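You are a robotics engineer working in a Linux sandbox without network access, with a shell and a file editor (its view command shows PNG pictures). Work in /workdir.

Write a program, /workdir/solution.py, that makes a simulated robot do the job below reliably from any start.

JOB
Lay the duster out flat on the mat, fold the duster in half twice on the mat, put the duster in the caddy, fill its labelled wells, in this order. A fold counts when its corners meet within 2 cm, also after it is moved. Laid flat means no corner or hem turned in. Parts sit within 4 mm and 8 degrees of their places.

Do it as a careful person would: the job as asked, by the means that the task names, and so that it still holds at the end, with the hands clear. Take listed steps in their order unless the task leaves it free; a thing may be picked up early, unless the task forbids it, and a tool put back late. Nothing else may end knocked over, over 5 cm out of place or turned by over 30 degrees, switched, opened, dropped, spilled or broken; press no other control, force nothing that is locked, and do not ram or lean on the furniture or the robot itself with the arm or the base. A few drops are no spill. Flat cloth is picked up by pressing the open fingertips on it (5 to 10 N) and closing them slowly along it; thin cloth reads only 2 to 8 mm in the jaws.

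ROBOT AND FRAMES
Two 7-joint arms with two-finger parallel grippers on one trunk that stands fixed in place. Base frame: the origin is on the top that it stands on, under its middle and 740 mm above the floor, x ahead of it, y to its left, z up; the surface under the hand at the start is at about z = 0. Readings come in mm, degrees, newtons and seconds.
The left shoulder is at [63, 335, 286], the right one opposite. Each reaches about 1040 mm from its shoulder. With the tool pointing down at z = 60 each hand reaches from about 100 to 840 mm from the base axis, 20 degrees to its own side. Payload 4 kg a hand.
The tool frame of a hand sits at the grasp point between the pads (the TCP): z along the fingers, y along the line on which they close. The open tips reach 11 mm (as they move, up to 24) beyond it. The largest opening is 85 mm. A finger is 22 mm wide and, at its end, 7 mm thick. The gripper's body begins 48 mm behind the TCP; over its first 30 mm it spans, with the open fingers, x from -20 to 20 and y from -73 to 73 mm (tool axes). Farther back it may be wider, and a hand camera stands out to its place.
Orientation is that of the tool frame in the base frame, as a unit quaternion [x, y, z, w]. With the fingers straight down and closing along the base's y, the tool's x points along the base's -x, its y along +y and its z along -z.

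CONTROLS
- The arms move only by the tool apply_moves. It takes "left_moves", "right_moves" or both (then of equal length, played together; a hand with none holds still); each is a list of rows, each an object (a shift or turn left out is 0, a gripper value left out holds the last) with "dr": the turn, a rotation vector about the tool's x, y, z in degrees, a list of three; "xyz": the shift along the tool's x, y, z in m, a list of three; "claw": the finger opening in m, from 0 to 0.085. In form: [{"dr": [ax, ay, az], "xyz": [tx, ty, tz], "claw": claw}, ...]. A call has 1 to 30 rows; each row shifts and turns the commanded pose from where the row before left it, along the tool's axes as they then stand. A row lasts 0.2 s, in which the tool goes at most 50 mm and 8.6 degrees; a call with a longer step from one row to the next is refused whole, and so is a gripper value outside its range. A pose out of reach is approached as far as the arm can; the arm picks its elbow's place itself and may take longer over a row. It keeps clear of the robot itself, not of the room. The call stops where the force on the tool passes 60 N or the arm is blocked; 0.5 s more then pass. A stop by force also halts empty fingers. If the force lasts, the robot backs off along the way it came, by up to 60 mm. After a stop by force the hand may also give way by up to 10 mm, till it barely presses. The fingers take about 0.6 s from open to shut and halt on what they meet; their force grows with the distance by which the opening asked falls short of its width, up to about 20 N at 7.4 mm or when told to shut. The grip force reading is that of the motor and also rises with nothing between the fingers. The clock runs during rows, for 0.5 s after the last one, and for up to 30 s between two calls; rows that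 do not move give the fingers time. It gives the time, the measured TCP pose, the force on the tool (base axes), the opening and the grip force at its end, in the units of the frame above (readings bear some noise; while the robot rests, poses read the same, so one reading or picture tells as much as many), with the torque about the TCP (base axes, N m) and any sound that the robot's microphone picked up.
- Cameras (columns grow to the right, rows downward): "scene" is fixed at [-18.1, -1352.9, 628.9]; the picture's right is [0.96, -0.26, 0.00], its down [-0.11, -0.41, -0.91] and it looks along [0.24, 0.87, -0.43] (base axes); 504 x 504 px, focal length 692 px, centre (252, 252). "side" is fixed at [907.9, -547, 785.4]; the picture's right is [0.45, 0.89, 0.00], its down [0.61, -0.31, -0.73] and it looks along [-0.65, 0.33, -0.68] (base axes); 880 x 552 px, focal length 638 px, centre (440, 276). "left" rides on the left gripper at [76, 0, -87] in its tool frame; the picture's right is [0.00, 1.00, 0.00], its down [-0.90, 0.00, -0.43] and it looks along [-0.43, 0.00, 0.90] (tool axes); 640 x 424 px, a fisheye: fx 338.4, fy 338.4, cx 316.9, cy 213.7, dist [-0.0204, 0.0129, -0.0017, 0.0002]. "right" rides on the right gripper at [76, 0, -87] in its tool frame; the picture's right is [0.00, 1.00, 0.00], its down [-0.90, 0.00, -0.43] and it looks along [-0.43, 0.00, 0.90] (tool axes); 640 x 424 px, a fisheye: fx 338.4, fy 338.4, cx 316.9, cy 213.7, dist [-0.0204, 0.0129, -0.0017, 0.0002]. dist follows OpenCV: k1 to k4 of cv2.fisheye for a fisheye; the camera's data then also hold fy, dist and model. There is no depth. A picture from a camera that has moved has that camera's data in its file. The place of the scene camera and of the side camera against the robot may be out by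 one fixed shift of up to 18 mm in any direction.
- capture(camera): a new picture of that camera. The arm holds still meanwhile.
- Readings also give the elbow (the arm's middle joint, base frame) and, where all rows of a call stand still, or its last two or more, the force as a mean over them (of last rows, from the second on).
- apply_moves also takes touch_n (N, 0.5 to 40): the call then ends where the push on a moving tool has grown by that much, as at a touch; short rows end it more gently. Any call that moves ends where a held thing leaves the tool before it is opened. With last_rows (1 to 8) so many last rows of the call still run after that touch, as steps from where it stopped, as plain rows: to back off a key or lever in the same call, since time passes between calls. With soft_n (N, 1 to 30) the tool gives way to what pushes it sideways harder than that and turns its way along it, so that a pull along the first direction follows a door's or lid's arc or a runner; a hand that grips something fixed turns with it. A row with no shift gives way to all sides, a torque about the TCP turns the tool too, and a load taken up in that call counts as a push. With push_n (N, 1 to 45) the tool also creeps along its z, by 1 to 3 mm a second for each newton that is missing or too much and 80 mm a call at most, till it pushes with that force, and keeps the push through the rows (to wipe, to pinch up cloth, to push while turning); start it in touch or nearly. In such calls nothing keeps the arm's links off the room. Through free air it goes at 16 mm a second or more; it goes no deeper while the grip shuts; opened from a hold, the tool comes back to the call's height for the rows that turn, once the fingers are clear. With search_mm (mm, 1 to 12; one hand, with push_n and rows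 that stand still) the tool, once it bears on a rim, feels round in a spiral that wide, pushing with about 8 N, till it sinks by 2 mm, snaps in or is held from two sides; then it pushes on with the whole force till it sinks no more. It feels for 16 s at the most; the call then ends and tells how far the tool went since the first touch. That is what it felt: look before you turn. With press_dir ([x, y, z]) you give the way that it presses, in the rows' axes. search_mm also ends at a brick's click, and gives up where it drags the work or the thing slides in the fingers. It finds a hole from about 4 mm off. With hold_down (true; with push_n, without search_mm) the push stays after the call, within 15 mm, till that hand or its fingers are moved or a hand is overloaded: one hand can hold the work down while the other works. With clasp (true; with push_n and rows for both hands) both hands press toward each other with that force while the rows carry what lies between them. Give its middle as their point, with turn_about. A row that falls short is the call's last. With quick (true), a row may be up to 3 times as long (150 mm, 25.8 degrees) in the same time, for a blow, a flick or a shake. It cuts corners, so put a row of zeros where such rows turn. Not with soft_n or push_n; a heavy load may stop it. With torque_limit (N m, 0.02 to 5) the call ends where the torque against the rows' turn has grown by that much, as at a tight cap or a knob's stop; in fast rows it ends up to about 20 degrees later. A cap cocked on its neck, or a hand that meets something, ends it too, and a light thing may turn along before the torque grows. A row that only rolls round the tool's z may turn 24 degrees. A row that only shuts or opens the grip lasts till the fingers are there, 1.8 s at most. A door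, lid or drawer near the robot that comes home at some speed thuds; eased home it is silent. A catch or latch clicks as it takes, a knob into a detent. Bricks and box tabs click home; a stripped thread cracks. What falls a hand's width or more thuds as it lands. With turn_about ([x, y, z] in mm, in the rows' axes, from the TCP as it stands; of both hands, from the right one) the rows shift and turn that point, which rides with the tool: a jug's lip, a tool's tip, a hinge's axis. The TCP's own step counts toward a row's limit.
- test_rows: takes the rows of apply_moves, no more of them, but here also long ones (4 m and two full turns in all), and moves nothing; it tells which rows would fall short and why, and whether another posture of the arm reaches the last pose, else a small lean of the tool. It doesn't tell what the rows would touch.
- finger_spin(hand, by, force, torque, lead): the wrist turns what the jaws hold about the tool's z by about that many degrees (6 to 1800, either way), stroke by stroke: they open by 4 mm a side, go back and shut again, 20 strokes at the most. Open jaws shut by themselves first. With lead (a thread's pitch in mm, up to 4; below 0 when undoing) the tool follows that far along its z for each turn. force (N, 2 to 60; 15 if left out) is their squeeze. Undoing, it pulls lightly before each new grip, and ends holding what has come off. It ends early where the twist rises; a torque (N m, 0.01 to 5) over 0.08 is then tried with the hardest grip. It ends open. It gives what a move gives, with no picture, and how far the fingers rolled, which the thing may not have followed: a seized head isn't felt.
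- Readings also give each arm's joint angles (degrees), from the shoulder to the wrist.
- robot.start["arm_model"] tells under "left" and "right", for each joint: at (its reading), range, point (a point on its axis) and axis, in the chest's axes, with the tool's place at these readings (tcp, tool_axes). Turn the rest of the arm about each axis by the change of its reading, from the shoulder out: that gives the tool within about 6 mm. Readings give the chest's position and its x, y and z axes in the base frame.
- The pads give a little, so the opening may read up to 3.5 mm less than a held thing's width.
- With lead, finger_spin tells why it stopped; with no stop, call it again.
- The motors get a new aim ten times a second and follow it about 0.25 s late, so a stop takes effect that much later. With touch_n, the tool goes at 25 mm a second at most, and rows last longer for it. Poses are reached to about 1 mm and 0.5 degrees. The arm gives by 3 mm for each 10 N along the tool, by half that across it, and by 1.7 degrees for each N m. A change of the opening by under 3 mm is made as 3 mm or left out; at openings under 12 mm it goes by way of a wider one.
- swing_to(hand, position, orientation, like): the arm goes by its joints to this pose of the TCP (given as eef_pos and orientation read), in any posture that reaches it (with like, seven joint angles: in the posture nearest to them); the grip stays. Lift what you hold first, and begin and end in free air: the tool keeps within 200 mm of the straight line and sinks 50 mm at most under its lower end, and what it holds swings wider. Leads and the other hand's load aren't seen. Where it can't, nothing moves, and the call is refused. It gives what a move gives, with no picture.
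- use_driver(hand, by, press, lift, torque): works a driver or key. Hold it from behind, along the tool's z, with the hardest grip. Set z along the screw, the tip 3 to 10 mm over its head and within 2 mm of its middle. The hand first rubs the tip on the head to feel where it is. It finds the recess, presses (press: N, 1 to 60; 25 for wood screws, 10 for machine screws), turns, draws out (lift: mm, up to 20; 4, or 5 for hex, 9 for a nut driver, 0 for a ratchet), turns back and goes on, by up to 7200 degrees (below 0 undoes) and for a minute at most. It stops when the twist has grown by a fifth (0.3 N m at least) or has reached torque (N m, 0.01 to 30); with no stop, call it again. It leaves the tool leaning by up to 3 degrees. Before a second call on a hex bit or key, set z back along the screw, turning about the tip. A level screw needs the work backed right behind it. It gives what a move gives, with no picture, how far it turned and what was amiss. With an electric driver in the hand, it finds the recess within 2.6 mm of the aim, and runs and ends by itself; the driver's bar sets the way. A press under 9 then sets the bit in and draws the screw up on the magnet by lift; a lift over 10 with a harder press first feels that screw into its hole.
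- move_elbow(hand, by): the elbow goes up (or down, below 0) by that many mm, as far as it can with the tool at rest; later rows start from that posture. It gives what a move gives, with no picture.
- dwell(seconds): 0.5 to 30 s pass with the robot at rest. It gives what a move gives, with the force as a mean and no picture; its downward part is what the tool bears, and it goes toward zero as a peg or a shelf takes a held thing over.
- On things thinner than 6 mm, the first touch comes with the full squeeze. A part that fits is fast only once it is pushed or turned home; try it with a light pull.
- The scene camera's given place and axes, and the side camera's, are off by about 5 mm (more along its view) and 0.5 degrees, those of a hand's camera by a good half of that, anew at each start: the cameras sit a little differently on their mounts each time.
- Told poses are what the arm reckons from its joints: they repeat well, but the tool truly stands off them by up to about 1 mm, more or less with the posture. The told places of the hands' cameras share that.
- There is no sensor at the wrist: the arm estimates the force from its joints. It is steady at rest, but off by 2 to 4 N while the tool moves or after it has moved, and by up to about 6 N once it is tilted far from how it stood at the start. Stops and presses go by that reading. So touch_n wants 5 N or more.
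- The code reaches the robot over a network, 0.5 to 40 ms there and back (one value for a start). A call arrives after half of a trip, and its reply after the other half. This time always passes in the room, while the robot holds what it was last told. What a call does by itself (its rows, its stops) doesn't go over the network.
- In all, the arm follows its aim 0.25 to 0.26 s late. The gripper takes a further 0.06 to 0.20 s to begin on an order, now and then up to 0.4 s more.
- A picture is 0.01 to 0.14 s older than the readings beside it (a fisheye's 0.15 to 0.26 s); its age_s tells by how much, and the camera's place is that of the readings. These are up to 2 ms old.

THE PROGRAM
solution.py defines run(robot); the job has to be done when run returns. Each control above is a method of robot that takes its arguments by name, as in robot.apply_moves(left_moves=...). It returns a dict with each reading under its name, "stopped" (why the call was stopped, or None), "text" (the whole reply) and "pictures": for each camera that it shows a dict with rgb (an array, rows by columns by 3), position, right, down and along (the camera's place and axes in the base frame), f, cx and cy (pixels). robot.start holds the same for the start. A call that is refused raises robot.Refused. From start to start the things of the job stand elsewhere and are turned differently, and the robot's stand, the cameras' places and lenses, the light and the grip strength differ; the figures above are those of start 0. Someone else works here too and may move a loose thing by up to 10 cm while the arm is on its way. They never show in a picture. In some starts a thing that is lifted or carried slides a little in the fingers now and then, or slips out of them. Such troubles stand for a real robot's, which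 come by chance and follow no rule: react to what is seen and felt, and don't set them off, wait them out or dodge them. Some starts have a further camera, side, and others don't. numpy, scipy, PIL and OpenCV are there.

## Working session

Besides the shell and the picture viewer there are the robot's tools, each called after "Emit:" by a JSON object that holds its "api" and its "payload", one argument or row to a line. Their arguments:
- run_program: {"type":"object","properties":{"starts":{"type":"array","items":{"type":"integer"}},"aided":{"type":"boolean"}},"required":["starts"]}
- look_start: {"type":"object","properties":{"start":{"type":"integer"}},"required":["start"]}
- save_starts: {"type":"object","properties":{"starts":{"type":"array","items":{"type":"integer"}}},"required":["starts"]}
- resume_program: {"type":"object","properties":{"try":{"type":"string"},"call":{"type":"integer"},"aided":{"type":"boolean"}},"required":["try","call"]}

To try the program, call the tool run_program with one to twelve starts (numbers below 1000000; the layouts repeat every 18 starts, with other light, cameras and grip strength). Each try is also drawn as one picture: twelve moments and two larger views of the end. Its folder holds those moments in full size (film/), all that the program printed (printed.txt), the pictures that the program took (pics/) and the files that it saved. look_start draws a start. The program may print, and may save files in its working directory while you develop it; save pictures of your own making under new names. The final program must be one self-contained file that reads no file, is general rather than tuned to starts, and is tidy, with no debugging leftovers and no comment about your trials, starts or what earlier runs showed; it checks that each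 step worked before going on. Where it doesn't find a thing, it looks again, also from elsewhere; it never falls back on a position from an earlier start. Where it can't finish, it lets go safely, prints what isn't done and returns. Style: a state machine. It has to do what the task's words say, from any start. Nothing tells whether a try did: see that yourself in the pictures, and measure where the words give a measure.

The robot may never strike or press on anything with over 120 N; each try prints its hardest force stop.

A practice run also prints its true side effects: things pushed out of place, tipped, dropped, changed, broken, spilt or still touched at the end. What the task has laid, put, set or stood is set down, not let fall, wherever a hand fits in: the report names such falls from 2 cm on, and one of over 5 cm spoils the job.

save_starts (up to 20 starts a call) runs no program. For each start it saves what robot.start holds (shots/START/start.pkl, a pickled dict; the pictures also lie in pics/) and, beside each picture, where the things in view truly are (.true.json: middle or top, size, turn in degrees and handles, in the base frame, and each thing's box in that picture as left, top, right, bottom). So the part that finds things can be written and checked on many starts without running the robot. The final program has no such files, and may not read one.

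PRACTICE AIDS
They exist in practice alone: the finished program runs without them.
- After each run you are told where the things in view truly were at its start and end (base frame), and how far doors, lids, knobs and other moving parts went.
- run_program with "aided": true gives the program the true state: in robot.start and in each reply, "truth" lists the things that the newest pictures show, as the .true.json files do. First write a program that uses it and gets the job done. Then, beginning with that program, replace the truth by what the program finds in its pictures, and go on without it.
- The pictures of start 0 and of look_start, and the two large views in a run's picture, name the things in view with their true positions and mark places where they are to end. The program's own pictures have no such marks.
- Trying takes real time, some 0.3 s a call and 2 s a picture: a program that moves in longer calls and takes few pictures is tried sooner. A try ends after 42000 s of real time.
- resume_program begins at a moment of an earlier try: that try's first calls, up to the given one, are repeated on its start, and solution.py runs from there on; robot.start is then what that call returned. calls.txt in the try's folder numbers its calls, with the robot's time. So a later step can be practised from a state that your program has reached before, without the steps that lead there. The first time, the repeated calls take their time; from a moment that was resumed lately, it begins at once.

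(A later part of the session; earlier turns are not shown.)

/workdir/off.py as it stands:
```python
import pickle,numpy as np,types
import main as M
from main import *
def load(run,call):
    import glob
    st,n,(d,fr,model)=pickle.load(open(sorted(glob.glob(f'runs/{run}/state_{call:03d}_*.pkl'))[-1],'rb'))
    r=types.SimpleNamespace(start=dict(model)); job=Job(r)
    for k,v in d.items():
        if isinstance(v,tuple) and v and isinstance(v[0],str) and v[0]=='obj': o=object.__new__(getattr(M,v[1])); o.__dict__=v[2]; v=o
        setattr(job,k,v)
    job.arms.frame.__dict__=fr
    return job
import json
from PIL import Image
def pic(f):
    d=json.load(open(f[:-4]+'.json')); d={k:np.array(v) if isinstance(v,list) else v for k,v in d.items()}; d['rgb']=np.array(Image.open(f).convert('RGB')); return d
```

```bash
cd /workdir; cat src/p5_job.py; cat src/harness.py; cat b2.sh r2.sh r4.sh r3.sh lg.sh lh.sh
```

```text
# ---------------------------------------------------------------- looking round

HOVER = 155.0                                  # a TCP height at which a hand clears all the items
LEFT_ASIDE = [-70, 270, 300], down(0), 85      # where the left hand waits
HEAPED, RUMPLED, OPEN, FLAT, HALVED, QUARTERED, STOWED = range(7)


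class Bench:
    """What is known of the things on the bench, and the ways to look at them."""

    def __init__(self, robot):
        self.arms = Arms(robot)
        self.mount = np.zeros(6)
        self.white = np.ones(3)
        self.caddy = None
        self.places = {}            # each item's foot and axis
        self.doubts = 0             # how many looks in a row have shown an item at another place
        self.filled = []            # the items that stand in their wells
        self.stage = HEAPED         # how far the duster has got
        self.shape = None           # the duster as last seen
        self.lead = 45.0            # the heading of the folded duster's closed corner

    def view(self, picture=None):
        picture = picture or self.arms.robot.capture(camera="right")["pictures"]["right"]
        return View(picture, self.arms.frame, self.mount, self.white)

    def view_from(self, pose, left=None):
        """Take the right hand, open, to a pose and look; the left one may go to a pose meanwhile."""
        way = [(*station, 85) for station in self.arms.route("right", pose)]
        self.arms.move(right=way, rest=1, slack=40, **({"left": [left] * len(way)} if left else {}))
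        self.arms.raise_elbow("right")
        return self.view()

    def overhead(self, middle, height):
        """The pose from which the picture is centred on a place and the fingers hide little."""
        return by_camera(at(middle, height), down(90, -13))

    def ground(self, points):
        """The height of what a thing rests on at these places."""
        in_tray = np.abs(self.caddy.local(points)[..., :2]).max(-1) < Caddy.TRAY
        return np.where(in_tray, self.heap() - 8, np.where(self.caddy.distance(points) < 0, Caddy.TOP, 0.0))

    def heap(self):
        return {HEAPED: 56.0, STOWED: 22.0}.get(self.stage, 12.0)

    def first_look(self):
        """Find the caddy, learn from its wells how the camera sits, and give the pictures taken."""
        arms = self.arms
        aside = heading_of(arms.place("left") - arms.foot("left")) - 8
        parked = at(arms.foot("left") + along(aside) * 300, 330), down(aside)
        view, out = self.view(), heading_of(arms.place("right") - arms.foot("right"))
        for turn, reach in ((0, 560), (30, 500), (-25, 500), (15, 400)):
            if find_wells(view):
                break
            view = self.view_from((at(arms.foot("right") + along(out + turn) * reach, 300), down(out + turn)),
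                                  left=parked)
        wells = find_wells(view)
        if not wells:
            raise Trouble("the caddy was not found")
        caddy = Caddy.through(wells)
        row = caddy.place(0, Caddy.ROW)
        out = heading_of(row - arms.foot("right"))
        ahead = out + wrap(caddy.heading - out, 180)
        pictures = [view.picture]
        for turn, height in ((-90, 150), (10, 300), (90, 150)):
            arms.go(right=(at(row, height), down(ahead + turn)), left=parked, rest=1)
            pictures.append(self.view().picture)
        self.mount, misfit = calibrate(pictures, arms.frame)
        wells = find_wells(self.view(pictures[-1]))
        if misfit > 0.8 or not wells:
            raise Trouble("the pictures of the wells do not agree")
        self.white = table_colour([self.view(picture) for picture in pictures[1:]], Caddy.through(wells))
        return pictures

    def find_frame(self, wells_picture):
        """Find the mat and work in its frame from now on; give the picture that showed it."""
        arms = self.arms
        caddy = Caddy.through(find_wells(self.view(wells_picture)))
        toward = heading_of(caddy.middle)
        for ahead, left, height in ((270, 60, 470), (230, 110, 520), (330, 20, 520)):
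            lookout = along(toward) * ahead + along(toward + 90) * left
            view = self.view_from(by_camera(at(lookout, height), down(toward + 90, -13)))
            mat = find_mat(view)
            if mat:
                toward = heading_of(caddy.middle - mat[0])
                arms.frame = Frame(mat[0], toward + wrap(mat[1] - toward, 90))
                self.caddy = Caddy.through(find_wells(self.view(wells_picture)))
                return view.picture
        raise Trouble("the mat was not found")

    def check_caddy(self, view):
        """Make sure from a view, or from others, where the caddy stands; True if it has not moved."""
        empty = [name for name in Caddy.WELLS if name not in self.filled]

        def in_place(view):
            wells = trace_wells(view, self.caddy)
            return sum(span(wells[name], self.caddy.well(name)) < 5 for name in empty if name in wells)

        for side in (None, 0, 70, -70):
            if side is not None:
                view = self.view_from(self.overhead(self.caddy.place(side - 30, 130), 320))
            wells = {name: place for name, place in find_wells(view, 2).items() if name in empty}
            found = Caddy.through(wells) if len(wells) > 1 else None
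            if in_place(view) >= min(2, len(empty)):
                self.caddy = found if len(wells) > 2 else self.caddy
                return True
            if found and abs(wrap(found.heading - self.caddy.heading)) < 45:
                for name in self.filled:
                    self.places[name] = at(found.well(name), Caddy.FLOOR), UP
                self.caddy = found
                return False
        raise Trouble("the caddy was not found")

    def find_items(self, views):
        """Find the items that are not in their wells, from more sides where the views leave doubt."""
        lookouts = [by_camera([470, 0, 340], down(10, 8)), by_camera([420, 150, 360], down(-60, 5)),
                    self.overhead([220, 60], 470), by_camera([560, 200, 330], down(20, 0)),
                    by_camera([330, -60, 330], down(70, 0))]
        missing = {name: [] for name in ITEMS if name not in self.filled}
        for count, lookout in enumerate(lookouts):
            views.append(self.view_from(lookout))
            for name in list(missing) if len(views) > 2 else ():
                foot, axis, score, lead = find_item(views[-3:], ITEMS[name], np.array([330.0, 80, 0]), 360, self.ground)
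                agreeing = sum(span(foot, guess) < 10 for guess in missing[name])
                missing[name].append(foot)
                if score > 0.33 - 0.05 * agreeing and lead > 0.1 - 0.03 * count:
                    self.places[name] = foot, axis
                    del missing[name]
            if not missing:
                return
        raise Trouble(f"the {min(missing)} was not found")


# ---------------------------------------------------------------- moving the items

SPOTS = [np.array([u, v, 0.0]) for u in range(638, 220, -24) for v in range(-70, 380, 24)]

# Ways to move a lying item: how far behind its middle and above its top the fingertips begin, their lean, their travel.
NUDGES = (40, -18, 0, 70), (7, 4, 0, 42), (15, 8, 40, 34), (11, 8, 40, 22), (7, 8, 40, 12)


def in_the_way(foot):
    """Whether a thing at this place would hinder the work with the duster."""
    return foot[0] < 335 or foot[1] < 250


def leans_far(pose):
    return pose[1].apply(UP)[2] > -0.77


def upright_pose(hold, foot, camera):
    """The hand's pose in which an item, held so, stands on a place."""
    rot = down(camera, math.degrees(math.atan2(-hold[1][0], -hold[1][2])))
    return foot - rot.apply(hold[0]), rot


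class Porter(Bench):
    """Takes the items with the right hand, carries them and stands them down.

    A hold is an item's foot and axis in the tool frame.
    """

    def posts(self, but):
        """What a hand has to keep clear of, as upright posts; but names the item that it works on."""
        posts = [(self.arms.foot("right"), 55, 340), (self.arms.frame.from_base([0, 0, 0]), 80, 900)]
        if but:
            posts.append((at(LEFT_ASIDE[0], 0), 150, 900))
        for name, (foot, axis) in self.places.items():
            item = ITEMS[name]
            if name != but and axis[2] > 0.7:
                posts.append((foot, item.width / 2, foot[2] + item.height + 2))
            elif name != but:
                posts += [(foot + axis * item.height * share, item.width / 2 + 4, foot[2] + item.width / 2)
                          for share in (0.1, 0.37, 0.63, 0.9)]
        return posts

    def room_at(self, pose, name, gap, hold=None):
        """How much room the right hand has at a pose, with the item in it if a hold is given."""
        hand = pose[0] + pose[1].apply(hand_points(round(gap)))
        load = [pose[0] + pose[1].apply(item_points(ITEMS[name], *hold))] if hold else []
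        return min(room(np.vstack([hand, *load]), self.posts(name), self.caddy, self.heap()), hand[:, 2].min() + 14)

    def can_be_at(self, pose, name, least, gap=None):
        """Whether the hand, open for an item or to a gap, has this much room at a pose and gets there from above."""
        return (self.room_at(pose, name, ITEMS[name].width + 20 if gap is None else gap) > least
                and all(self.arms.reaches("right", (place, pose[1])) for place in (pose[0], at(pose[0], HOVER))))

    def grasps(self, name, for_well):
        """The ways to take an item, as (cost, pose)."""
        item, (foot, axis) = ITEMS[name], self.places[name]
        out = heading_of(foot - self.arms.foot("right"))
        if axis[2] > 0.7:
            best = self.caddy.heading + 20 if for_well else out
            return [(0.12 * lean + 0.02 * abs(wrap(out + turn - best)),
                     (foot + UP * item.grip, down(out + turn, lean)))
                    for lean in ((0,) if for_well else (0, 10, 20, 28, 36)) for turn in range(-135, 136, 15)]
        choices = []
        for lean, bank, side, share in itertools.product(range(-24, 45, 8), (0, -12, 12), (0, 180), (0.53, 0.68, 0.33)):
            rot = tip_over(heading_of(axis) + 90, bank) * down(heading_of(axis) + side, lean, heading_of(axis))
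            middle = foot + axis * min(item.height * share, item.grip)
            floor = foot[2] - item.width / 2 + 3 + (item.width / 2 + 14) * abs(rot.apply([0, 1, 0])[2])
            back = max(0.0, (by_tips(at(middle, floor), rot, item.width)[0][2] - middle[2]) / -rot.apply(UP)[2])
            cost = 0.2 * abs(lean - 28) + 0.3 * abs(bank) + side / 30 + 30 * abs(share - 0.53)
            choices.append((cost, (middle - rot.apply(UP) * back, rot)))
        return choices

    def grasp_pose(self, name, least, for_well=False):
        gap = ITEMS[name].width + 20
        choices = [(cost - min(self.room_at(pose, name, gap), 16), pose) for cost, pose in self.grasps(name, for_well)]
        return next((pose for _, pose in sorted(choices, key=lambda choice: choice[0])
                     if self.can_be_at(pose, name, least)), None)

    def free_spots(self, name):
        """Places where an item can stand, the best first."""
        others = self.posts(name)
        here = self.arms.place("right")
        free = [spot for spot in SPOTS if self.caddy.distance(spot) > 62 and span(spot, self.arms.foot("right")) < 690
                and all(span(spot, foot) > radius + 52 for foot, radius, _ in others)]
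        if self.stage == STOWED:
            return sorted(free, key=lambda spot: span(spot, here))
        return sorted(free, key=lambda spot: span(spot, here) + 2000 if in_the_way(spot)
                      else 2 * abs(spot[1] - min(310, 560 - spot[0] / 2)) - spot[0] + 400 * (spot[0] > 600 or spot[1] > 330))

    def spot_pose(self, name, hold):
        """A pose in which the held item stands on a free place, or failing that lies there easy to take."""
        arms = self.arms
        start = arms.pose("right")
        camera = attitude(start[1])[0]
        turns = sorted(range(-180, 180, 15), key=abs)
        spots = self.free_spots(name)
        standing = (upright_pose(hold, spot, camera + turn) for spot in spots for turn in turns)
        roomy = sorted(spots, key=lambda spot: 0.1 * spot[0] - room(at(spot, 50)[None], self.posts(name), self.caddy, 50))
        headings = (heading_of(roomy[0] - arms.foot("right")) + side for side in (100, -100, 130, -130))
        yaws = [Rotation.from_euler("z", heading - heading_of(start[1].apply(hold[1])), degrees=True)
                for heading in headings]
        lying = ((at(spot, ITEMS[name].width / 2) - (yaw * start[1]).apply(hold[0] + hold[1] * 50), yaw * start[1])
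                 for spot in roomy for yaw in yaws)
        for pose in itertools.chain(standing, lying):
            if (self.room_at(pose, name, ITEMS[name].width, hold) > 12 and self.can_be_at(pose, name, 8)
                    and arms.can_tilt("right", (at(pose[0], HOVER), pose[1]))):
                return pose
        raise Trouble(f"there is no free place for the {name}")

    def sight(self, name, grasp):
        """Look at an item from above the pose to take it in; True if it is where it was thought to be."""
        item, (foot, axis) = ITEMS[name], self.places[name]
        above = at(grasp[0], HOVER + foot[2]), grasp[1]
        aside = above[0] + at(grasp[1].apply([50, 0, 0]), 0), grasp[1]
        roomy = self.room_at(aside, name, 85) > 10 and self.arms.reaches("right", aside)
        find = find_standing if axis[2] > 0.7 else find_lying
        middle = foot + axis * item.height / 2
        *place, score = find([self.view_from(aside if roomy else above)], item, middle, 110, self.ground)
        in_place = span(place[0], foot) < 9 and place[1] @ axis > 0.98
        if score < (0.12 if in_place else 0.22):
            raise Trouble(f"the {name} is not where it was")
        self.places[name] = tuple(place)
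        self.doubts = 0 if in_place else self.doubts + 1
        return in_place

    def roll_clear(self, name):
        """Push or roll a fallen item, with the fingertips, away from what it leans on or what keeps the hand off it."""
        arms, item, (foot, axis) = self.arms, ITEMS[name], self.places[name]
        way = max((along(heading_of(axis) + turn) for turn in (90, -90)),
                  key=lambda way: room(item_points(item, foot + way * 25, axis), self.posts(name), self.caddy, 0))
        for (behind, above, bank, travel), side, lean in itertools.product(NUDGES, (0, 180), (0, 15, -15)):
            camera = heading_of(axis if bank else way) + side
            place, rot = by_tips(foot + axis * item.height * 0.45 - way * behind + UP * (item.width / 2 + above),
                                 tip_over(heading_of(way), bank) * down(camera, lean, heading_of(axis)))
            if axis[2] < 0.7 and self.can_be_at((place, rot), name, -7 if bank else 0, gap=0):
                arms.move(right=[(*station, 0) for station in arms.route("right", (at(place, HOVER), rot))])
                arms.go(right=(place, rot), step=10, touch_n=12)
                if above > 0:
                    arms.settle("right")
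                arms.shift(right=way * travel, step=4)
                arms.go(right=(at(arms.place("right"), HOVER), None))
                return
        raise Trouble(f"the {name} cannot be reached")

    def take(self, name, pose):
        """Lower the hand round an item, grip it and give the hold."""
        arms, item = self.arms, ITEMS[name]
        above = at(pose[0], HOVER + self.places[name][0][2]), pose[1]
        arms.move(right=[(*station, item.width + 20) for station in arms.route("right", above)])
        free = arms.force("right")[2]
        if arms.go(right=pose, step=10, touch_n=15) or arms.force("right")[2] > free + 7:
            raise Trouble(f"the hand met something at the {name}")
        arms.go(right=pose)
        arms.go(right=(None, None, 0), rest=1)
        foot, axis = self.places[name]
        place, rot = arms.pose("right")
        flat = np.array([1, 0, 1])
        hold = rot.inv().apply(foot - place) * flat, unit(rot.inv().apply(axis) * flat)
        return self.check_hold(name, hold)[0]

    def check_hold(self, name, hold):
        """Look how the item sits in the fingers; give the hold, whether it is as it was, and the view."""
        if abs(self.arms.gap("right") - ITEMS[name].width) > 5:
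            raise Trouble(f"the {name} is not in the hand")
        view = self.view()
        seen = find_held(view, ITEMS[name], self.arms.pose("right"), hold)
        same = np.linalg.norm(seen[0] - hold[0]) < 4 and seen[1] @ hold[1] > math.cos(math.radians(4))
        return hold if same else seen, same, view

    def carry(self, name, hold, end):
        """Carry the held item to a little above a pose, as low as the things on the way allow."""
        arms, item = self.arms, ITEMS[name]
        start = arms.pose("right")
        base = max(start[0][2], end[0][2]) + 18
        poses = [start, without_lean(end), end] if leans_far(end) else [start, end]
        bends = [np.array([u, v, 0.0]) for u in (230, 290, 360, 450) for v in (0, 120, 220, 290)]

        def length(bend):
            return span(start[0], bend) + span(bend, end[0])

        heights = (0, 24), (0, 10), (24, 10), (60, 10), (110, 10)
        for (lift, margin), bend in itertools.product(heights, [None, *sorted(bends, key=length)[:9]]):
            way = [(at(place, base + lift), rot) for place, rot in poses]
            if bend is not None:
                turned = arms.between("right", *way[:2])(span(start[0], bend) / length(bend))[1]
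                way.insert(1, (at(bend, base + lift), turned))
            least = min(margin, *(self.room_at(pose, name, item.width, hold) - 1 for pose in (way[0], way[-1])))
            if all(self.room_at(arms.between("right", *leg)(share), name, item.width, hold) > least
                   for leg in zip(way, way[1:]) for share in np.linspace(0, 1, 14)):
                break
        if leans_far(end):
            arms.move(right=way[:-1], step=22)
            arms.tilt("right", way[-1])
            way = []
        arms.move(right=[*way, (end[0] + UP * 18, end[1])], step=22, rest=1)

    def let_go(self, name):
        arms = self.arms
        arms.go(right=(None, None, ITEMS[name].width + 18), rest=1)
        arms.go(right=(at(arms.place("right"), HOVER), None), step=30)

    def stand_down(self, name, hold):
        """Stand the held item on a free place."""
        arms = self.arms
        pose = self.spot_pose(name, hold)
        self.carry(name, hold, pose)
        spot, upright = pose[0] + pose[1].apply(hold[0]), pose[1].apply(hold[1])[2] > 0.7
        for _ in range(3):
            hold, same, _ = self.check_hold(name, hold)
            if same or not upright:
                break
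            pose = upright_pose(hold, spot, attitude(pose[1])[0])
            arms.move(right=[(arms.place("right") + UP * 8, None), (pose[0] + UP * 12, pose[1])], step=15, rest=1)
        if not arms.go(right=(pose[0] + UP, pose[1]), step=5, touch_n=12):
            arms.settle("right")
        place, rot = arms.pose("right")
        self.places[name] = place + rot.apply(hold[0]), UP if upright else rot.apply(hold[1])
        self.let_go(name)
        if leans_far(pose):
            arms.tilt("right", without_lean(arms.pose("right")))

    def beside_well(self, name, hold):
        """A pose on the table with room for the held item, from which its well is seen."""
        caddy, width = self.caddy, ITEMS[name].width
        shifts = sorted(itertools.product(range(-90, 31, 15), range(-10, 51, 15)), key=np.linalg.norm)
        poses = [upright_pose(hold, caddy.place(Caddy.WELLS[name][0] + ahead, Caddy.ROW + 50 + width / 2 + left),
                              caddy.heading) for ahead, left in shifts]
        return max(poses, key=lambda pose: min(self.room_at((pose[0] + UP * 18, pose[1]), name, width, hold), 13))

    def insert(self, name, hold):
        """Stand the held item in its well; False if it has slid in the fingers on the way."""
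        arms, caddy = self.arms, self.caddy
        self.carry(name, hold, self.beside_well(name, hold))
        hold, same, view = self.check_hold(name, hold)
        well = trace_disc(view, caddy.well(name), Caddy.WELLS[name][1])
        if not same or well is None:
            self.stand_down(name, hold)
            return False
        place, rot = upright_pose(hold, well, caddy.heading)
        arms.move(right=[(at(arms.place("right"), place[2] + 14), rot), (place + UP * 14, rot)], step=15, rest=1)
        hold, same, _ = self.check_hold(name, hold)
        if not same:
            self.stand_down(name, hold)
            return False
        for height in (7, 4):
            arms.go(right=(place + UP * height, rot))
        seated = place[2] - Caddy.TOP + Caddy.FLOOR
        for _ in range(2):
            arms.go(right=(at(place, seated - 2), rot), step=4, touch_n=8)
            if arms.place("right")[2] > seated + 8:
                arms.call("apply_moves", right_moves=[{}] * 3, push_n=9, search_mm=5)
            if arms.place("right")[2] < seated + 8:
                self.places[name] = at(well, Caddy.FLOOR), UP
                self.let_go(name)
                return True
            arms.go(right=(place + UP * 5, rot))
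        self.stand_down(name, self.check_hold(name, hold)[0])
        return False
import pickle, time, json, traceback
STATE=None
_log=open('log.txt','w')
def log(*a): print(*a,file=_log,flush=True)
np.set_printoptions(precision=1,suppress=True,linewidth=200)
_UV=Frame((110,-103,0),-45)
class Spy:
    def __init__(s,r): s.r=r; s.start=r.start; s.Refused=r.Refused; s.n=0; s.last=r.start; s.truth={}; s.note(r.start)
    def note(s,L):
        for t in L.get('truth') or []: s.truth[t['name']+('_top' if 'top' in t else '')]=t
    def __getattr__(s,name):
        def f(**kw):
            if time.time()-T0>LIMIT or s.n>900: raise SystemError('harness limit')
            try: L=getattr(s.r,name)(**kw)
            except s.r.Refused as e:
                log('REFUSED',name,e); raise
            s.n+=1; s.note(L)
            if name=='capture':
                log(f'#{s.n} capture',kw['camera'],_dust(L)); _items(L,s)
                if False: json.dump(L['truth'],open(f'truth_{s.n:03d}.json','w'))
                return L
            if name=='test_rows': log(f'#{s.n} test',L['text'][:300]); return L
            s.last=L
            hs=[h for h in HANDS if h+'_moves' in kw or kw.get('hand')==h] or HANDS
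            for h in hs:
                log(f"#{s.n} t={L['clock']:.1f} {name[:2]} {h[0]} {_UV.from_base(L[h+'_eef_pos'])} F={_UV.turn.inv().apply(L[h+'_wrist_force'])} gap={L[h+'_finger_gap']} J={np.round(L[h+'_joint angles']).astype(int)}",L['stopped'] or '')
            ex=[l for l in L['text'].split('\n') if not re.match(r'(clock|left_|right_|chest|truth)',l)]
            ex=' '.join(ex).strip()
            if ex: log('     >',ex[:400])
            d=_dust(L)
            if d and d!=getattr(s,'_d',None) : log('     ',d)
            s.__dict__['_d']=d
            return L
        if name.startswith('_'): raise AttributeError(name)
        return f
import re
def _items(L,s):
    seen=s.__dict__.setdefault('_i',{})
    for t in L.get('truth') or []:
        if any(k in t['name'] for k in('oil','polish','grease','brush')) or t['name']=='caddy' and 'centre' in t:
            now=(_UV.from_base(t['centre']),t.get('tilt',0)); was=seen.get(t['name'])
            if was is None or np.abs(was[0]-now[0]).max()>2 or abs(was[1]-now[1])>2: log('      true',t['name'],now[0],'tilt',now[1]); seen[t['name']]=now
def _dust(L):
    for t in L.get('truth') or []:
        if t['name']=='duster':
            c=np.array(t['own_corners']);d=c[:,None]-c[None]
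            return f"own {np.round(_UV.from_base(c)).astype(int).tolist()} D {np.linalg.norm(d[...,:2],axis=-1).max():.0f}/{np.linalg.norm(d,axis=-1).max():.0f} open {t['lies_open']} top {t['top_z']}"
    return ''
STOP=None; FIRST=None; NOREC=True
def _wrap(name):
    f=globals()[name]
    def g(*a,**k):
        r=f(*a,**k)
        if name=='find_cloth' and r is not None: log('   cloth',np.round(r.corners[:,:2]).astype(int).tolist(),'sides',r.sides,'area',round(r.area/360**2,3),'blunt',r.bluntness)
        elif name in('find_standing','find_lying'): log('  ',name[5:],a[1].width,r[0],round(heading_of(r[1])),round(r[2],2))
        elif name=='find_held': log('   held',a[1].width,r[0],'was',a[3][0],'tilt',round(math.degrees(math.atan2(r[1][0],-r[1][2])-math.atan2(a[3][1][0],-a[3][1][2])),1))
        elif name=='trace_disc':
            if sys._getframe(1).f_code.co_name not in('<dictcomp>','trace_wells'): log('   disc',a[1],r)
        else: log('  ',name,r)
        return r
    globals()[name]=g
import sys
for _n in('find_cloth','cloth_tip','find_standing','find_lying','find_held','trace_disc','calibrate','find_mat'): _wrap(_n)
def _dump(job):
    d={k:v for k,v in job.__dict__.items() if k not in('arms',)}
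    def pl(v): return ('obj',type(v).__name__,v.__dict__) if type(v).__name__ in('Caddy','Shape') else v
    return {k:pl(v) for k,v in d.items()},job.arms.frame.__dict__,job.model
def make(robot):
    robot=Spy(robot); state='survey'
    if STATE:
        state,n,(d,fr,model)=pickle.loads(STATE); robot.start.update(model); robot.n=n
    job=Job(robot); job.model={k:robot.start[k] for k in('arm_model','chest position')}
    if STATE:
        for k,v in d.items():
            if isinstance(v,tuple) and v and isinstance(v[0],str) and v[0]=='obj': o=object.__new__(globals()[v[1]]); o.__dict__=v[2]; v=o
            setattr(job,k,v)
        job.arms.frame.__dict__=fr
        if 'lead' not in d and job.stage: job.stage+=1
    for nm in [n for n in STATES if hasattr(job,n)]:
        def w(f=getattr(job,nm),nm=nm):
            log(f'== {nm} after call {robot.n} rt={time.time()-T0:.0f} cpu={time.process_time():.0f}')
            d=_dump(job); d=({k:v for k,v in d[0].items() if not callable(v) and k!='troubles'},)+d[1:]
            pickle.dump((nm,robot.n,d),open(f'state_{robot.n:03d}_{nm}.pkl','wb'))
            if nm==STOP or nm=='recover' and STOP and NOREC: return 'done'
            try: return f()
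            except Trouble as t:
                log('!! TROUBLE',t)
                for c in ('side','right'):
                    if SNAP and c in CAMS: robot.capture(camera=c)
                raise
        setattr(job,nm,w)
    return job,FIRST or state
SNAP=False; LIMIT=2600; CAMS=['right']
STATES=['recover','survey','park','smooth','lay_anew','check','spread','fold_once','align','fold_twice','put_in','fill']
T0=time.time()
def run(robot):
    if 'side' in robot.start.get('pictures',{}) or STATE: CAMS.append('side')
    job,state=make(robot)
    try: job.run(state)
    except Trouble: pass
    except Exception: log(traceback.format_exc())
    log(f'== end rt={time.time()-T0:.0f}')
def resume(robot,n=None):
    CAMS.append('side'); job,state=make(robot); job.arms.robot.n=n or job.arms.robot.n; return job,job.arms
def guarded(f):
    def run(robot):
        try: f(robot)
        except Exception: log(traceback.format_exc())
    return run
python build.py dev - && sed -i 's/^STOP=None; FIRST=None; NOREC=True/STOP="lay_anew"; FIRST=None; NOREC=False/' solution.py
# build for a fold-2 resume: r2.sh RUN CALL [stop]
python build.py dev - $(ls runs/$1/state_$(printf %03d $2)_*.pkl | tail -1) && sed -i "s/^STOP=None/STOP=\"${3:-put_in}\"/" solution.py
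# r4.sh RUN CALL STATE STOP : resume, with recovery allowed
python build.py dev - runs/$1/state_$(printf %03d $2)_$3.pkl && sed -i "s/^STOP=None; FIRST=None; NOREC=True/STOP=\"${4:-none}\"; FIRST=None; NOREC=False/" solution.py
# r3.sh extra RUN CALL
python build.py dev $1 $(ls runs/$2/state_$(printf %03d $3)_*.pkl | tail -1)
# lg.sh RUN FROM TO
awk -v a=$2 -v b=$3 '/^#[0-9]/{n=substr($1,2)+0} n>=a&&n<=b' runs/$1/log.txt | sed 's/\(left\|right\) joints allow.*//; s/ own \[\[.*//' | grep -v '> *$' | grep -v '^ *$' | cut -c1-${4:-190}
# lh.sh RUN FROM TO : short log with cloth truth
awk -v a=$2 -v b=$3 '/^#[0-9]/{n=substr($1,2)+0} n>=a&&n<=b' runs/$1/log.txt | sed 's/\(left\|right\) joints allow.*//; s/ J=\[[^]]*\]//; s/ F=\[[^]]*\]//; s/, /,/g; s/ t=[0-9.]*//; s/  */ /g' | grep -v '> *$' | grep -v 'lying\|standing\| sw ' | cut -c1-${4:-150}
```

```bash
cd /workdir; cat f10.py; python f10.py 2>&1 | tail -40; cat res.py
```

```text
from off import *
import sys,glob,re,os
R=[]
for d in sorted(sum((glob.glob(f'runs/{a}_*') for a in sys.argv[1:]),[])):
    if not os.path.exists(d+'/log.txt'): continue
    for l in open(d+'/log.txt'):
        m=re.search(r'own (\[\[.*\]\]) D',l)
        if m: c=np.array(eval(m[1]))
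        if l.startswith('== align'):
            try: s=load(d[5:],int(l.split()[4])).shape
            except Exception as e: break
            R.append((max(np.linalg.norm((c[0]-c[3])[:2]),np.linalg.norm((c[1]-c[2])[:2])),d[5:].replace('start',''),(c[0]-c[3])[:2].tolist(),(c[1]-c[2])[:2].tolist(),'area %.3f span %.0f'%(s.area/360**2,s.hems_span()),np.round(s.bluntness).astype(int).tolist(),np.round(s.sides).astype(int).tolist(),s.area/360**2,s.hems_span())); break
R.sort()
N=[r for r in R if r[0]<14]; print(len(N),'normal area',np.percentile([r[-2]*1000 for r in N],[0,10,50,90,100]),'span',np.percentile([r[-1] for r in N],[0,10,50,90,100]),'blunt',np.max([r[5] for r in N],0))
for r in R[len(N):]: print(*r[1:-2])
Traceback (most recent call last):
  File "/workdir/f10.py", line 14, in <module>
    N=[r for r in R if r[0]<14]; print(len(N),'normal area',np.percentile([r[-2]*1000 for r in N],[0,10,50,90,100]),'span',np.percentile([r[-1] for r in N],[0,10,50,90,100]),'blunt',np.max([r[5] for r in N],0))
                                                            ~~~~~~~~~~~~~^^^^^^^^^^^^^^^^^^^^^^^^^^^^^^^^^^^^^^^^^^
IndexError: index -1 is out of bounds for axis 0 with size 0
import sys,re,glob,collections,numpy as np
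def rel(c,rot=0):
    a=np.radians(rot); R=np.array([[np.cos(a),-np.sin(a),0],[np.sin(a),np.cos(a),0],[0,0,1]]); return str(np.round((c[1:]-c[0])@R.T).astype(int).tolist()).replace(' ','')
for d in sorted(sum((glob.glob(f'runs/{a}_*') if '_' not in a else ['runs/'+a] for a in sys.argv[1:]),[]),key=lambda d:(d[:8],int(d.split('start')[1]))):
    out=[]; c=None; T=collections.Counter(); it={}; seen=set(); st=''
    for l in open(d+'/log.txt'):
        m=re.search(r'own (\[\[.*\]\]) D (\S+)',l)
        if m: c=np.array(eval(m[1])); D=m[2]
        if l.startswith('=='):
            w=l.split(); st=w[1]+'#'+(w[4] if len(w)>4 else '')
            if w[1]=='put_in' and 'p' not in seen: seen.add('p'); out.append(f'mat A{c[0,:2].tolist()} {rel(c)} {D}')
            if w[1]=='lay_anew': out.append(st)
            if w[1]=='end' and c is not None: out.append(f'end {rel(c,90)} {D}')
        if l.startswith('!!'):
            k=l[11:].strip().replace('a move was stopped: stopped in row','row')[:44]; T[k]+=1
            if T[k]==1: out.append(f'<{st} {k}>')
        m=re.search(r'true (tool oil|polish|grease|round).*\[([^\]]*)\] tilt (\d+)',l)
        if m: it[m[1]]=float(m[2].split()[2])
    ok=sum(abs(it.get(k,0)-z)<1.5 for k,z in (('tool oil',58),('polish',27),('grease',44),('round',57)))
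    print(d[5:],f'wells {ok}',' '.join(out))
```

```bash
cd /workdir; cat f9.py; python f9.py 161 165 167 2>&1 | tail -45 | cut -c1-200
```

```text
import sys,re,glob,numpy as np,os
R=[]
for d in sorted(sum((glob.glob(f'runs/{a}_*') for a in sys.argv[1:]),[])):
    on=False
    if not os.path.exists(d+'/log.txt'): continue
    for l in open(d+'/log.txt'):
        if l.startswith('=='):
            if on and 'l' in P and 'r' in P and c0 is not None:
                L=P['l'][0]-(c0[0]+c0[3])/2; Rr=P['r'][0]-(c0[1]+c0[2])/2
                R.append((L[1],'%-7s L %5.1f in %4.1f g%s | R %5.1f in %4.1f g%s n%d'%(d[5:].replace('start',''),L[1],L[0],P['l'][1],Rr[1],-Rr[0],P['r'][1],n),(c[0]-c[3])[:2].tolist(),(c[1]-c[2])[:2].tolist()))
            on=l.startswith('== fold_once'); P={}; n=0; g={'l':0,'r':0}; c0=c if 'c' in dir() else None
        m=re.search(r' ([lr]) \[(.*?)\].*gap=(\S+)',l)
        if m and on:
            if g[m[1]]>20>float(m[3]):
                n+=m[1]=='l'; P.setdefault(m[1],(np.array(list(map(float,m[2].split()))),m[3]))
            g[m[1]]=float(m[3])
        m=re.search(r'own (\[\[.*\]\]) D',l)
        if m: c=np.array(eval(m[1]))
for r in sorted(R): print(*r[1:])
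165_75  L  -4.3 in 29.4 g1.7 | R  -2.6 in 31.5 g2.0 n2 [-25, -295] [-23, -252]
167_79  L  -3.9 in 31.5 g2.0 | R  -2.8 in 28.3 g2.5 n1 [-20, 26] [-21, -7]
167_93  L  -3.9 in 31.4 g2.7 | R  -3.6 in 30.1 g2.4 n1 [-12, 4] [-13, -5]
161_69  L  -3.6 in 31.1 g4.0 | R  -2.2 in 27.9 g2.3 n1 [-10, 0] [-9, -7]
165_75  L  -3.6 in 30.3 g0.0 | R  -3.4 in 30.5 g2.0 n2 [-16, -348] [-14, -300]
161_70  L  -3.5 in 29.5 g2.4 | R  -2.7 in 31.6 g1.9 n1 [-6, -8] [-8, -10]
167_90  L  -3.5 in 31.6 g1.5 | R  -1.3 in 28.8 g1.9 n2 [-31, -303] [-27, -273]
161_76  L  -3.4 in 30.9 g2.7 | R  -3.4 in 30.9 g2.3 n1 [-27, 36] [-29, -8]
165_76  L  -3.4 in 29.7 g3.0 | R  -2.5 in 29.8 g1.9 n1 [-10, -5] [-10, -8]
165_84  L  -3.3 in 30.0 g2.1 | R  -1.3 in 30.8 g2.1 n1 [-6, -12] [-7, -14]
165_82  L  -3.2 in 30.1 g2.5 | R  -2.5 in 29.8 g2.0 n1 [-8, -4] [-9, -7]
167_88  L  -3.2 in 30.6 g2.4 | R  -2.5 in 29.7 g2.4 n1 [-12, -18] [-10, -5]
167_90  L  -3.1 in 32.2 g1.9 | R  -0.5 in 29.3 g1.9 n1 [-17, -306] [-13, -270]
167_94  L  -2.9 in 31.1 g2.2 | R  -0.9 in 29.1 g1.9 n1 [-8, -8] [-8, -11]
161_73  L  -2.7 in 29.5 g1.9 | R  -0.9 in 29.9 g1.9 n1 [-7, -7] [-5, -9]
165_79  L  -2.6 in 28.7 g2.0 | R  -1.6 in 30.4 g2.0 n1 [-22, -27] [-8, -8]
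165_87  L  -2.6 in 30.2 g2.4 | R  -4.3 in 29.9 g1.9 n1 [-8, -7] [-8, -8]
167_90  L  -2.6 in 32.2 g3.7 | R  -0.5 in 28.8 g1.9 n1 [-20, -6] [-11, -10]
167_75  L  -2.5 in 29.5 g2.3 | R  -0.9 in 29.3 g2.0 n1 [-10, -9] [-6, -9]
167_80  L  -2.5 in 29.0 g2.3 | R  -2.7 in 29.4 g2.3 n1 [-8, -6] [-9, -5]
167_91  L  -2.2 in 30.8 g2.3 | R  -1.0 in 28.5 g2.1 n1 [-8, -9] [-7, -10]
165_78  L  -2.1 in 30.8 g4.4 | R  -1.7 in 29.5 g2.3 n1 [-10, -9] [-7, -12]
165_85  L  -2.1 in 30.9 g2.3 | R  -0.9 in 30.0 g2.1 n1 [-8, -7] [-7, -9]
165_81  L  -2.0 in 31.4 g2.0 | R  -1.5 in 28.0 g2.0 n1 [-7, -10] [-8, -10]
161_67  L  -1.9 in 32.1 g2.0 | R  -1.4 in 29.6 g2.0 n1 [-8, -8] [-6, -11]
161_71  L  -1.9 in 29.5 g2.5 | R  -1.4 in 31.9 g2.0 n1 [-2, -6] [-6, -6]
165_75  L  -1.9 in 25.8 g2.0 | R  -0.6 in 34.6 g2.0 n1 [-12, 0] [-13, -9]
165_86  L  -1.9 in 31.3 g2.5 | R  -1.3 in 29.6 g2.0 n1 [-7, -9] [-9, -9]
161_66  L  -1.8 in 30.8 g2.5 | R  -0.6 in 30.3 g1.9 n1 [-5, -8] [-6, -10]
167_92  L  -1.4 in 31.1 g2.4 | R  -3.5 in 28.2 g2.1 n1 [-8, -8] [-7, -8]
161_68  L  -1.3 in 28.6 g2.4 | R  -1.0 in 32.8 g1.9 n1 [-7, -10] [-6, -9]
167_72  L  -1.2 in 32.9 g2.0 | R  -0.6 in 27.9 g2.5 n1 [-7, -10] [-7, -7]
161_72  L  -0.8 in 30.3 g2.5 | R  -0.3 in 29.2 g2.0 n1 [-10, -18] [-8, -11]
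161_75  L  -0.7 in 28.6 g2.3 | R  -2.0 in 30.9 g2.0 n1 [-8, -9] [-9, -8]
165_83  L  -0.1 in 29.7 g2.4 | R  -1.7 in 30.2 g2.0 n1 [-4, -8] [-8, -8]
161_74  L   0.1 in 29.9 g2.3 | R  -0.2 in 29.1 g2.3 n1 [-7, -10] [-6, -8]
161_77  L   0.1 in 28.3 g2.6 | R  -1.1 in 32.3 g1.9 n1 [-6, -7] [-8, -7]
167_89  L   0.8 in 27.6 g2.3 | R  -1.8 in 29.6 g2.3 n1 [-9, -7] [-9, -3]
165_80  L   0.9 in 31.2 g2.3 | R  -1.7 in 29.3 g1.9 n1 [-28, -8] [-7, -9]
```

```bash
cd /workdir; sh lh.sh 167_start78 78 175 170 | grep -v '^#' | head -60
```

```text
 own [[312,-86,383],[346,-87,96],[326,251,99],[311,218,380]] D 339/441 open 0.16 top 414.0
 own [[74,-98,134],[276,-98,3],[261,238,1],[72,215,130]] D 385/407 open 0.57 top 160.0
 own [[-82,-112,4],[244,-111,6],[250,211,1],[-82,208,5]] D 463/463 open 0.86 top 30.0
 own [[-93,-110,3],[244,-111,6],[250,211,1],[-88,216,3]] D 470/470 open 0.88 top 29.0
 cloth [[-89,-108],[247,-111],[267,219],[-93,210]] sides [336.4 330.6 360.1 317.3] area 0.851 blunt [15.6 17. 14.1 19.8]
== smooth after call 84 rt=280 cpu=11
 own [[-93,-110,3],[243,-109,6],[250,211,1],[-88,216,3]] D 470/470 open 0.89 top 29.0
 own [[-103,-104,3],[255,-129,10],[249,198,1],[-91,226,3]] D 496/496 open 0.91 top 28.0
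 own [[-105,-100,3],[247,-120,6],[249,197,1],[-91,232,3]] D 487/487 open 0.9 top 28.0
 cloth [[-100,-98],[249,-120],[266,204],[-88,229]] sides [349.9 324.4 354.9 327.4] area 0.857 blunt [15.6 15.6 13.5 23.3]
 own [[-105,-99,3],[246,-119,6],[242,188,1],[-91,232,3]] D 486/486 open 0.9 top 24.0
 own [[-98,-134,8],[259,-107,2],[238,206,1],[-100,223,8]] D 487/487 open 0.92 top 21.0
 own [[-93,-131,3],[261,-105,2],[247,200,1],[-99,223,8]] D 487/488 open 0.91 top 21.0
 cloth [[-88,-130],[263,-105],[253,223],[-96,224]] sides [352.5 327.7 349.3 353.6] area 0.872 blunt [14.1 16.3 14.1 14.1]
 own [[-93,-131,3],[261,-105,2],[247,200,1],[-98,224,10]] D 487/488 open 0.91 top 21.0
 own [[-100,-136,3],[260,-132,3],[254,169,1],[-98,223,7]] D 504/504 open 0.94 top 20.0
 own [[-100,-136,3],[258,-131,2],[254,169,1],[-96,221,8]] D 499/499 open 0.94 top 21.0
 cloth [[-95,-134],[258,-130],[259,193],[-92,221]] sides [353.7 323.8 352. 355. ] area 0.894 blunt [14.9 17. 14.1 15.6]
 own [[-98,-133,12],[259,-103,2],[258,197,1],[-91,220,6]] D 485/485 open 0.9 top 21.0
 own [[-87,-128,3],[263,-100,3],[256,199,1],[-91,221,3]] D 479/479 open 0.89 top 22.0
 cloth [[-83,-128],[265,-102],[260,225],[-86,217]] sides [349.2 326.5 346.1 345.4] area 0.851 blunt [15.6 15.6 14.8 14.1]
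 own [[-86,-129,3],[197,-25,6],[257,199,1],[-91,221,3]] D 474/474 open 0.76 top 35.0
 own [[-86,-129,3],[200,-33,6],[257,198,1],[-91,221,3]] D 474/474 open 0.77 top 37.0
 cloth [[-82,-127],[202,-35],[261,224],[-85,218]] sides [298.8 265.5 346.6 345.3] area 0.725 blunt [15.6 17. 15.6 15.6]
 own [[-86,-129,3],[201,-34,6],[257,199,1],[-89,226,12]] D 474/474 open 0.77 top 37.0
 own [[-86,-129,3],[225,-88,7],[252,203,1],[-98,226,18]] D 474/474 open 0.87 top 28.0
 own [[-86,-129,3],[225,-89,6],[252,203,1],[-98,228,8]] D 474/474 open 0.87 top 28.0
 cloth [[-82,-126],[228,-87],[256,230],[-95,229]] sides [312.4 318.5 351.3 355.3] area 0.828 blunt [17. 17. 17. 15.6]
 own [[-86,-129,3],[226,-88,7],[252,203,1],[-98,228,11]] D 474/474 open 0.87 top 28.0
 own [[-100,-135,3],[262,-129,4],[255,170,1],[-98,225,10]] D 504/504 open 0.94 top 20.0
 own [[-100,-135,3],[260,-129,2],[255,170,1],[-95,223,8]] D 500/500 open 0.94 top 21.0
 cloth [[-96,-133],[260,-128],[260,196],[-93,223]] sides [356. 324.4 354.1 356. ] area 0.907 blunt [14.1 17. 15.6 14.1]
 own [[-99,-133,10],[258,-103,2],[257,196,1],[-93,222,7]] D 484/484 open 0.91 top 20.0
 own [[-87,-128,3],[261,-101,2],[255,198,1],[-93,223,4]] D 480/480 open 0.91 top 21.0
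 cloth [[-84,-126],[262,-100],[260,223],[-89,221]] sides [346.7 323.7 348.6 347.6] area 0.863 blunt [17. 17. 17. 17.]
 own [[-87,-128,3],[261,-101,2],[255,198,1],[-93,226,11]] D 481/481 open 0.91 top 20.0
 own [[-101,-131,3],[260,-132,4],[255,167,1],[-96,226,15]] D 505/505 open 0.94 top 19.0
 own [[-103,-131,3],[255,-131,2],[254,168,1],[-96,226,10]] D 501/501 open 0.94 top 20.0
 cloth [[-98,-129],[257,-130],[261,195],[-93,228]] sides [355.3 324.7 354.8 356.9] area 0.904 blunt [15.6 14.1 15.6 15.6]
 own [[-103,-131,3],[255,-131,2],[253,168,1],[-96,226,10]] D 501/501 open 0.94 top 20.0
 own [[-100,-132,10],[257,-103,2],[255,194,1],[-94,224,9]] D 482/482 open 0.91 top 19.0
 own [[-86,-127,3],[262,-100,3],[254,197,1],[-94,226,5]] D 482/482 open 0.91 top 20.0
 cloth [[-83,-126],[263,-101],[259,222],[-90,224]] sides [347.2 323. 348.8 350.5] area 0.864 blunt [14.1 15.6 17. 14.1]
 own [[-86,-127,3],[262,-100,3],[254,197,1],[-93,228,11]] D 483/483 open 0.91 top 20.0
 own [[-99,-132,3],[261,-131,3],[255,168,1],[-96,225,16]] D 504/504 open 0.95 top 18.0
 own [[-100,-132,3],[257,-130,2],[255,168,1],[-94,226,9]] D 500/500 open 0.94 top 20.0
 cloth [[-96,-130],[259,-128],[261,196],[-92,227]] sides [355. 324. 354.8 357.1] area 0.903 blunt [12.7 17. 15.6 14.1]
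 own [[-100,-132,3],[190,-59,6],[255,167,1],[-94,226,9]] D 464/464 open 0.79 top 43.0
 own [[-100,-132,3],[192,-66,6],[255,167,1],[-94,226,9]] D 464/464 open 0.8 top 42.0
 cloth [[-97,-131],[193,-66],[260,193],[-93,227]] sides [297.2 267.2 355.1 357.9] area 0.765 blunt [14.1 15.6 17. 14.1]
 own [[-100,-132,3],[192,-66,6],[255,167,1],[-95,226,7]] D 464/464 open 0.8 top 42.0
 own [[-100,-132,3],[231,-110,7],[255,170,1],[-95,224,6]] D 467/467 open 0.89 top 27.0
 own [[-100,-132,3],[231,-111,6],[255,170,1],[-96,223,7]] D 468/468 open 0.89 top 27.0
 cloth [[-96,-131],[234,-110],[261,195],[-92,223]] sides [331. 306.9 354.8 354.3] area 0.855 blunt [13.4 15.6 17. 13.4]
 own [[-100,-132,3],[233,-110,6],[255,170,1],[-95,223,11]] D 467/467 open 0.89 top 26.0
 own [[-99,-136,3],[259,-124,12],[256,165,1],[-95,221,13]] D 495/495 open 0.95 top 20.0
 own [[-99,-136,3],[259,-130,5],[255,166,1],[-95,222,10]] D 499/499 open 0.95 top 20.0
 cloth [[-95,-135],[261,-131],[262,191],[-92,222]] sides [356. 322. 355.2 356.8] area 0.904 blunt [15.6 15.6 15.6 12.7]
== lay_anew after call 155 rt=616 cpu=12
 own [[-99,-136,3],[259,-130,5],[255,166,1],[-95,221,11]] D 498/498 open 0.95 top 20.0
```

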